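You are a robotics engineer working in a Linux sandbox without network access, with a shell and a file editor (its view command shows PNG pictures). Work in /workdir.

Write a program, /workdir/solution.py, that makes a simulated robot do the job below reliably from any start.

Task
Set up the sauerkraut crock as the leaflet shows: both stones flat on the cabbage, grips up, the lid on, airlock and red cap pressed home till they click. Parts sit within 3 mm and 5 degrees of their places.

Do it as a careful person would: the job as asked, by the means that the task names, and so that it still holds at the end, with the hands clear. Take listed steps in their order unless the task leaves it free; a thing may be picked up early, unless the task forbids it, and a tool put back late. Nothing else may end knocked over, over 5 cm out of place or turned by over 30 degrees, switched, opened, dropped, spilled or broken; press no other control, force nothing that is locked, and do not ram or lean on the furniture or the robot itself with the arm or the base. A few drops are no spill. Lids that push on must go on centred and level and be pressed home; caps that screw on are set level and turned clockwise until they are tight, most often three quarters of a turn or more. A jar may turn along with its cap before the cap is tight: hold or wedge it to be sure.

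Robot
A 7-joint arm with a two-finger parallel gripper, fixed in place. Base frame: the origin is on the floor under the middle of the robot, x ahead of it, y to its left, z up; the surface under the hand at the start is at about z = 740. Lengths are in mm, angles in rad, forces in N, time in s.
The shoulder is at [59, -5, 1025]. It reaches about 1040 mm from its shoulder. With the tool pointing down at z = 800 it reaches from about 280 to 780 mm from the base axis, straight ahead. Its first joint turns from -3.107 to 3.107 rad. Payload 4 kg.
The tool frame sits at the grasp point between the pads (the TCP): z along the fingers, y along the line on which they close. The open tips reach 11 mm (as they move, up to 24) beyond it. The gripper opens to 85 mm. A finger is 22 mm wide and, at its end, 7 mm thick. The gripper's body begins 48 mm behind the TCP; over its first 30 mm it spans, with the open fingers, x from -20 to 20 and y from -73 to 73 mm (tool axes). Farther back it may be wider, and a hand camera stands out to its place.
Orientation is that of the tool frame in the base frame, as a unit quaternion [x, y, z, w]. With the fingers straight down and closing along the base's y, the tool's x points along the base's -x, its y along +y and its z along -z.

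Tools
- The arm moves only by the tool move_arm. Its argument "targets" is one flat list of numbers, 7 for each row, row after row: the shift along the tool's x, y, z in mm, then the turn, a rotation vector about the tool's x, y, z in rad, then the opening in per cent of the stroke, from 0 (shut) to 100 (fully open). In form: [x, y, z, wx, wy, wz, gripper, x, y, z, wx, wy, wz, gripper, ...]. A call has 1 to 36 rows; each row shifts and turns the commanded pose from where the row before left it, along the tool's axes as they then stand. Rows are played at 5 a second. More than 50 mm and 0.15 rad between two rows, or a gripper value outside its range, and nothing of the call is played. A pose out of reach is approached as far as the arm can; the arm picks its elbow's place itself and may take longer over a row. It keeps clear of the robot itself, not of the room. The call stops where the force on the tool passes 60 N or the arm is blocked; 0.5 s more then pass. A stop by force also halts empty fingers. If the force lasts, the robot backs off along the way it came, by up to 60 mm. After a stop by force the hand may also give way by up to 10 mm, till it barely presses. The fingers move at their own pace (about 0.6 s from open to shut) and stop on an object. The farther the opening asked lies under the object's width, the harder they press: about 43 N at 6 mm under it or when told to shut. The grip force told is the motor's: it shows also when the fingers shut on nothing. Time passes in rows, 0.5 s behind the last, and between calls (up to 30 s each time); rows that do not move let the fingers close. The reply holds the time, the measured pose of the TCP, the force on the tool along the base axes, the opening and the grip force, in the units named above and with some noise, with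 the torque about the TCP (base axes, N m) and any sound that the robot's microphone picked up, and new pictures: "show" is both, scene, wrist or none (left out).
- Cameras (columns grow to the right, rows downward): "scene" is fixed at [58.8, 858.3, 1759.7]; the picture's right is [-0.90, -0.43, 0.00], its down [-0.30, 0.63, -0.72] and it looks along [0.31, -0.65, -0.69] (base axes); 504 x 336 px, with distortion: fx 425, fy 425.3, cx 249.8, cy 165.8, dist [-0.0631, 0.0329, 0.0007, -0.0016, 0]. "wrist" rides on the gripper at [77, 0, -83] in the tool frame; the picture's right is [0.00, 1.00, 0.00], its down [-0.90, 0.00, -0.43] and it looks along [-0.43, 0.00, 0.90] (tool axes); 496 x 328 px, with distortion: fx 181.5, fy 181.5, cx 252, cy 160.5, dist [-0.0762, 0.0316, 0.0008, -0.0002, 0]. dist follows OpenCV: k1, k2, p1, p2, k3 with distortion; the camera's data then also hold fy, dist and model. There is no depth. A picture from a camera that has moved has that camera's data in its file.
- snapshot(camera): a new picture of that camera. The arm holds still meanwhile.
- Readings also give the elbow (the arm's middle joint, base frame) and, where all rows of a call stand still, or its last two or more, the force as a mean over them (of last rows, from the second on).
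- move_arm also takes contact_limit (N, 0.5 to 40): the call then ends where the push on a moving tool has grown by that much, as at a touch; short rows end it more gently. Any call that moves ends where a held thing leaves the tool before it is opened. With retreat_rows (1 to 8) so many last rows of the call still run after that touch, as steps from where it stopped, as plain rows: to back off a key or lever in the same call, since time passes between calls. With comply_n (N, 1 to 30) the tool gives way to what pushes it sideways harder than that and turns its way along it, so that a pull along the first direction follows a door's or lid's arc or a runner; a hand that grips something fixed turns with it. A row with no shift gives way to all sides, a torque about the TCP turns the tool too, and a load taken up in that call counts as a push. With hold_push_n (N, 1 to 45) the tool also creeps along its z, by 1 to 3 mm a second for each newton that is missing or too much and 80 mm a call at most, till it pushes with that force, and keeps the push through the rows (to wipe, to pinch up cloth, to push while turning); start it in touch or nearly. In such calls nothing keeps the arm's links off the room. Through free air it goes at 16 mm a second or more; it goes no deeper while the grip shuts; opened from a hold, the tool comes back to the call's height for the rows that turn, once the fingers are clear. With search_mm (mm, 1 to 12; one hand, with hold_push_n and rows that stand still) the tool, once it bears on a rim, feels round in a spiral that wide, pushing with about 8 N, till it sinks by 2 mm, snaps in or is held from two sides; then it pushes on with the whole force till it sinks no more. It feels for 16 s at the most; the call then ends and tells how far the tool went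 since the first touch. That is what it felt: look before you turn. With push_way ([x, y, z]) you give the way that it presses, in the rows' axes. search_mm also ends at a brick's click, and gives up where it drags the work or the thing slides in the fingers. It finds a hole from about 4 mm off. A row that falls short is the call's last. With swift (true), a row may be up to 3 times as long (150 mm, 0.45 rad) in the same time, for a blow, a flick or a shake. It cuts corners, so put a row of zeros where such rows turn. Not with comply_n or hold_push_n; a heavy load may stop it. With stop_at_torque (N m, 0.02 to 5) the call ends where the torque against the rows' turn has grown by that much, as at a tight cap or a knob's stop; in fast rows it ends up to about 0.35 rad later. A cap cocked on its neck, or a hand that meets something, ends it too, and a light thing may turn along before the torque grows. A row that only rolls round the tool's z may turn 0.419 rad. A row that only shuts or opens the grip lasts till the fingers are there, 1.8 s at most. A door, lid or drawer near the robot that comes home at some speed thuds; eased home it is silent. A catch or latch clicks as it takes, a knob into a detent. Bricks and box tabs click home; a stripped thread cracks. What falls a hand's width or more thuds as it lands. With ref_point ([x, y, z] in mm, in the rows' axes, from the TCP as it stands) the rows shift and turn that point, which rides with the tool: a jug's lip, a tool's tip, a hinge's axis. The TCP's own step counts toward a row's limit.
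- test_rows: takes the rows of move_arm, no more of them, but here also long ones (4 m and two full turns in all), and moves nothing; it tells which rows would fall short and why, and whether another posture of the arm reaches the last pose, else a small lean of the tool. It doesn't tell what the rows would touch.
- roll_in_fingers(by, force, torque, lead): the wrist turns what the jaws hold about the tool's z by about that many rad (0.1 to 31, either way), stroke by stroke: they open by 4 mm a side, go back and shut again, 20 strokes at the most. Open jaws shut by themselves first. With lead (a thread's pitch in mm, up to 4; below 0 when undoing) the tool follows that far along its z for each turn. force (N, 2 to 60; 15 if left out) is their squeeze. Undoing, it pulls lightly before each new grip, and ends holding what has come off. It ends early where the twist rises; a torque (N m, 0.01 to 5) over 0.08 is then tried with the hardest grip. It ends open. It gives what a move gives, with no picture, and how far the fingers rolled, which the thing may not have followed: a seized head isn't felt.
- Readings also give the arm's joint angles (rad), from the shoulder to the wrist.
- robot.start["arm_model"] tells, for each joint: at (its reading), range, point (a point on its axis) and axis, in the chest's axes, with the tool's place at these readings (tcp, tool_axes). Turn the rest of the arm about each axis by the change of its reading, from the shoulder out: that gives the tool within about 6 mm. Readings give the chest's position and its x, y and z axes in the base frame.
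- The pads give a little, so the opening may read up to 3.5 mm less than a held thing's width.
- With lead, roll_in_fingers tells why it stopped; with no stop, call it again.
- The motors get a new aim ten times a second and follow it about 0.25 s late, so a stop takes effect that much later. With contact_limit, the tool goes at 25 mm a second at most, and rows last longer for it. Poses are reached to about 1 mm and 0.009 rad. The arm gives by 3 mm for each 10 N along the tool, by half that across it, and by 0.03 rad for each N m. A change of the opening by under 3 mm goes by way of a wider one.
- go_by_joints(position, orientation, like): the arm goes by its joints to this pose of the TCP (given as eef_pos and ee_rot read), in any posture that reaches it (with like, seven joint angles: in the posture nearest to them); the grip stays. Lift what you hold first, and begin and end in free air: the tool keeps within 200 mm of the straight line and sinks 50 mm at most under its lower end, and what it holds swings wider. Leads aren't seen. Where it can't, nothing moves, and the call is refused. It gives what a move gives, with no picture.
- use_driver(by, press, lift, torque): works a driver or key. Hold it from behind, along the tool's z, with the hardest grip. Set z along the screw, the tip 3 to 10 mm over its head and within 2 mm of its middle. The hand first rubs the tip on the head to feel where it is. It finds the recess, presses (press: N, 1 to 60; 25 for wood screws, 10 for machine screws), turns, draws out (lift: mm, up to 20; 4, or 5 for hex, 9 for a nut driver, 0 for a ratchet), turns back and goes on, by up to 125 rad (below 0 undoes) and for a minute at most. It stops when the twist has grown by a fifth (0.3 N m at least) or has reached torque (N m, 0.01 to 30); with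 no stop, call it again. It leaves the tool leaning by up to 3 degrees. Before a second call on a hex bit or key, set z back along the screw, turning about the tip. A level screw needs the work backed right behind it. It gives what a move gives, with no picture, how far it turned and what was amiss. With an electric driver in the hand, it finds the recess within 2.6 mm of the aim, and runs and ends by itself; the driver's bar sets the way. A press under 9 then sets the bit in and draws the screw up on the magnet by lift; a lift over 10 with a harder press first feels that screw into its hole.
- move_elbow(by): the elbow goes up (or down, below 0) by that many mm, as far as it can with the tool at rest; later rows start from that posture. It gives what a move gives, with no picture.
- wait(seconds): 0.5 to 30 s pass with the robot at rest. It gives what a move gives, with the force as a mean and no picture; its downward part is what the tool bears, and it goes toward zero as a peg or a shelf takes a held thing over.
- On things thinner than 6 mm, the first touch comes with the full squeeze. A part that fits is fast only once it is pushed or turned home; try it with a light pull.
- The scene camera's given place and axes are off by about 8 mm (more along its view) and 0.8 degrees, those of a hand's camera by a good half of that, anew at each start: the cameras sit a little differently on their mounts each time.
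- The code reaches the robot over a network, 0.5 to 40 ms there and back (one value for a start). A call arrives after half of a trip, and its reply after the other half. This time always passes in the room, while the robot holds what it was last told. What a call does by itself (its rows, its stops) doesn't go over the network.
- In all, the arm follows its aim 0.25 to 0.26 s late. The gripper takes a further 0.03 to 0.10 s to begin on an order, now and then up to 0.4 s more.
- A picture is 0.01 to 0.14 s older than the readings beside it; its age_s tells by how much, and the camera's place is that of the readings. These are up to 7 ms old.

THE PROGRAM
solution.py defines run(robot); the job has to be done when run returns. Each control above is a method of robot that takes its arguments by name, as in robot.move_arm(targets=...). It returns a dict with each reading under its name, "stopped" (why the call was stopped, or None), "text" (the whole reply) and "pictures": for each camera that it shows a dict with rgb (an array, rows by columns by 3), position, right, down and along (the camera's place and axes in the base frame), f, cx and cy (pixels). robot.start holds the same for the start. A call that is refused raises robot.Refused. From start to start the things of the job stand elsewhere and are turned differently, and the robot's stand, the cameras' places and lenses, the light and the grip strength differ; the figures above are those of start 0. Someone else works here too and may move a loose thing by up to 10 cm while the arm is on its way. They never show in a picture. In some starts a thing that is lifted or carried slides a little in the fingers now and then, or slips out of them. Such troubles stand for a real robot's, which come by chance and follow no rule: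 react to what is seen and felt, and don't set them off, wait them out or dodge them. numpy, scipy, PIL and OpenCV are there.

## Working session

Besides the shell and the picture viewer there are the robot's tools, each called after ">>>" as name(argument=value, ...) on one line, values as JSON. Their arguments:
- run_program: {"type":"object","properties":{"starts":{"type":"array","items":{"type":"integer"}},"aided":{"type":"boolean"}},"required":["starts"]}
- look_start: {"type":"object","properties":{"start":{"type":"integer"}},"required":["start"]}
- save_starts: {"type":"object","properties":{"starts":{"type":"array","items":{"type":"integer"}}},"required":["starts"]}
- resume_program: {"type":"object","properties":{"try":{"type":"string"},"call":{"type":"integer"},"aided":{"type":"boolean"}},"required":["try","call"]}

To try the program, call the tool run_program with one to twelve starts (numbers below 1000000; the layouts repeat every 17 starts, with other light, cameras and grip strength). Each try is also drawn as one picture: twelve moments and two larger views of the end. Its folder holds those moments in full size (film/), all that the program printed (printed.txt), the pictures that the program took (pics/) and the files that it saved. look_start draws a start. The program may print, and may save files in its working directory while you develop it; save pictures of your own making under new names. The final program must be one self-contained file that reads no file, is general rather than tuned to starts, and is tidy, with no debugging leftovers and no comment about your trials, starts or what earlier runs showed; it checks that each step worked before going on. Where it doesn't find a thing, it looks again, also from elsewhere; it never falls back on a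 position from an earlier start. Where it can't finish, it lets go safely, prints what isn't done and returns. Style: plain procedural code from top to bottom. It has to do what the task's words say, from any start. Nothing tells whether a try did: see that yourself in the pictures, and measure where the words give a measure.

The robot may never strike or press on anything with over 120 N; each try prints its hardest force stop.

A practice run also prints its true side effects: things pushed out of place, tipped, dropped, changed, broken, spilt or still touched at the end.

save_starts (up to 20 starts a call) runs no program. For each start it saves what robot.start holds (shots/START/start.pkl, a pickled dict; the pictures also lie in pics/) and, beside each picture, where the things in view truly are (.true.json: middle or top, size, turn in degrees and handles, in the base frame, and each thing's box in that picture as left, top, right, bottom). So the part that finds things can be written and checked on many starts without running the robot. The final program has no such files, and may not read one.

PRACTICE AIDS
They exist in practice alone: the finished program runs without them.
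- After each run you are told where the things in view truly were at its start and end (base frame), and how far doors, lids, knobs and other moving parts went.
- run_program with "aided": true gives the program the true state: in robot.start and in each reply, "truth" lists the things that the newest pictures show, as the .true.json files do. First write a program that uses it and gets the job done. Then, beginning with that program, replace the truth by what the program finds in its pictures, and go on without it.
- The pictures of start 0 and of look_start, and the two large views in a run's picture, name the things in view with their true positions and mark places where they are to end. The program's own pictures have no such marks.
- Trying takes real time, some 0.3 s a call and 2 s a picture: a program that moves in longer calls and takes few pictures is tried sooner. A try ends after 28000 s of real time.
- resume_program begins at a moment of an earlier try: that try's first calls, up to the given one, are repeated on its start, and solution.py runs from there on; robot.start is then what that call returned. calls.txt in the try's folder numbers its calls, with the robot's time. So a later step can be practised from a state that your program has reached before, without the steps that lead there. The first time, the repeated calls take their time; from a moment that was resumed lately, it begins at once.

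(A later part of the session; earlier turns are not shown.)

View /workdir/runs/032_start1000/film.png

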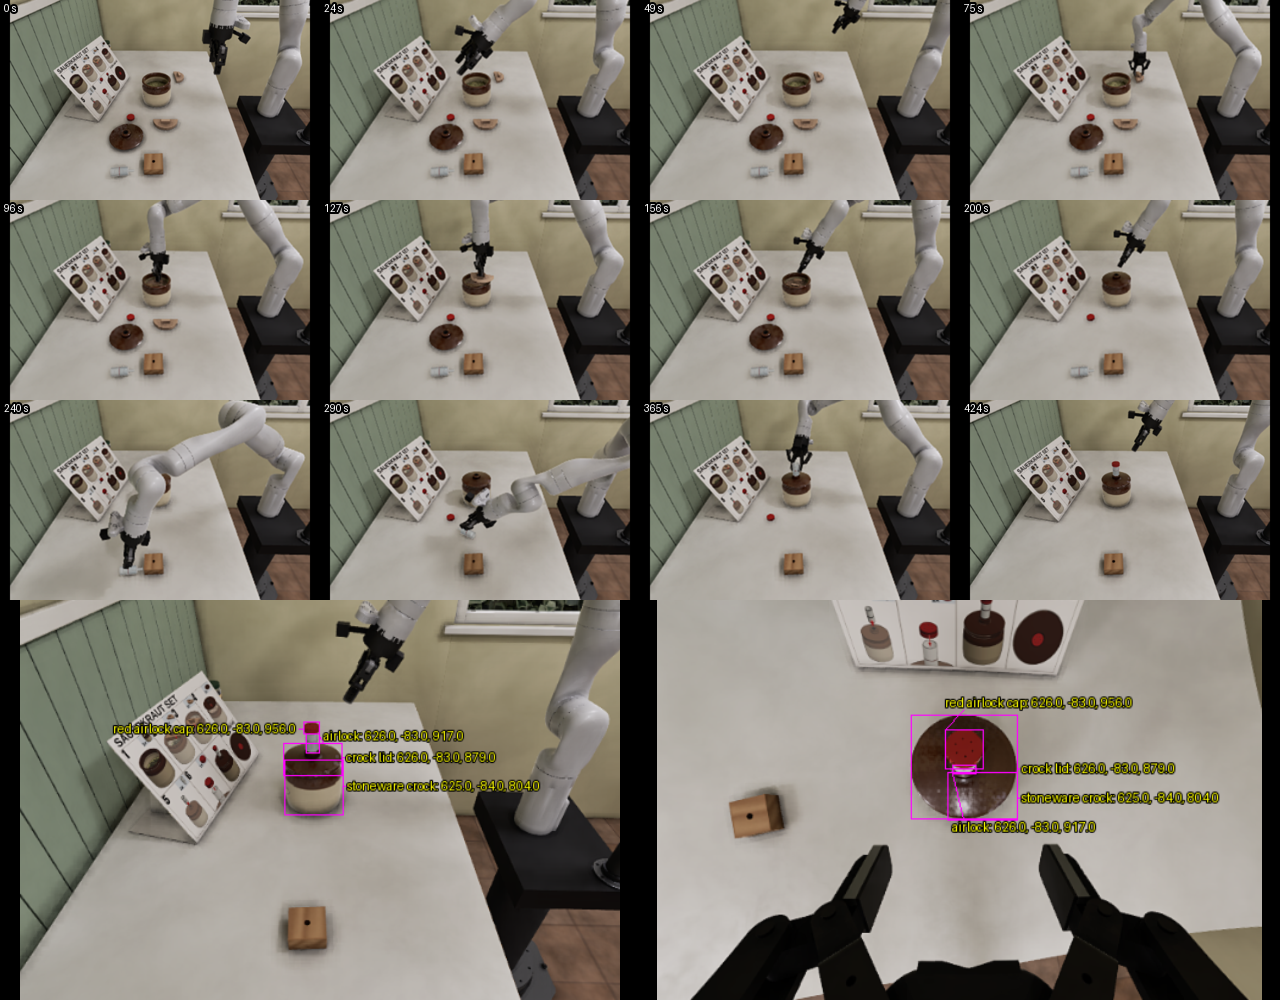

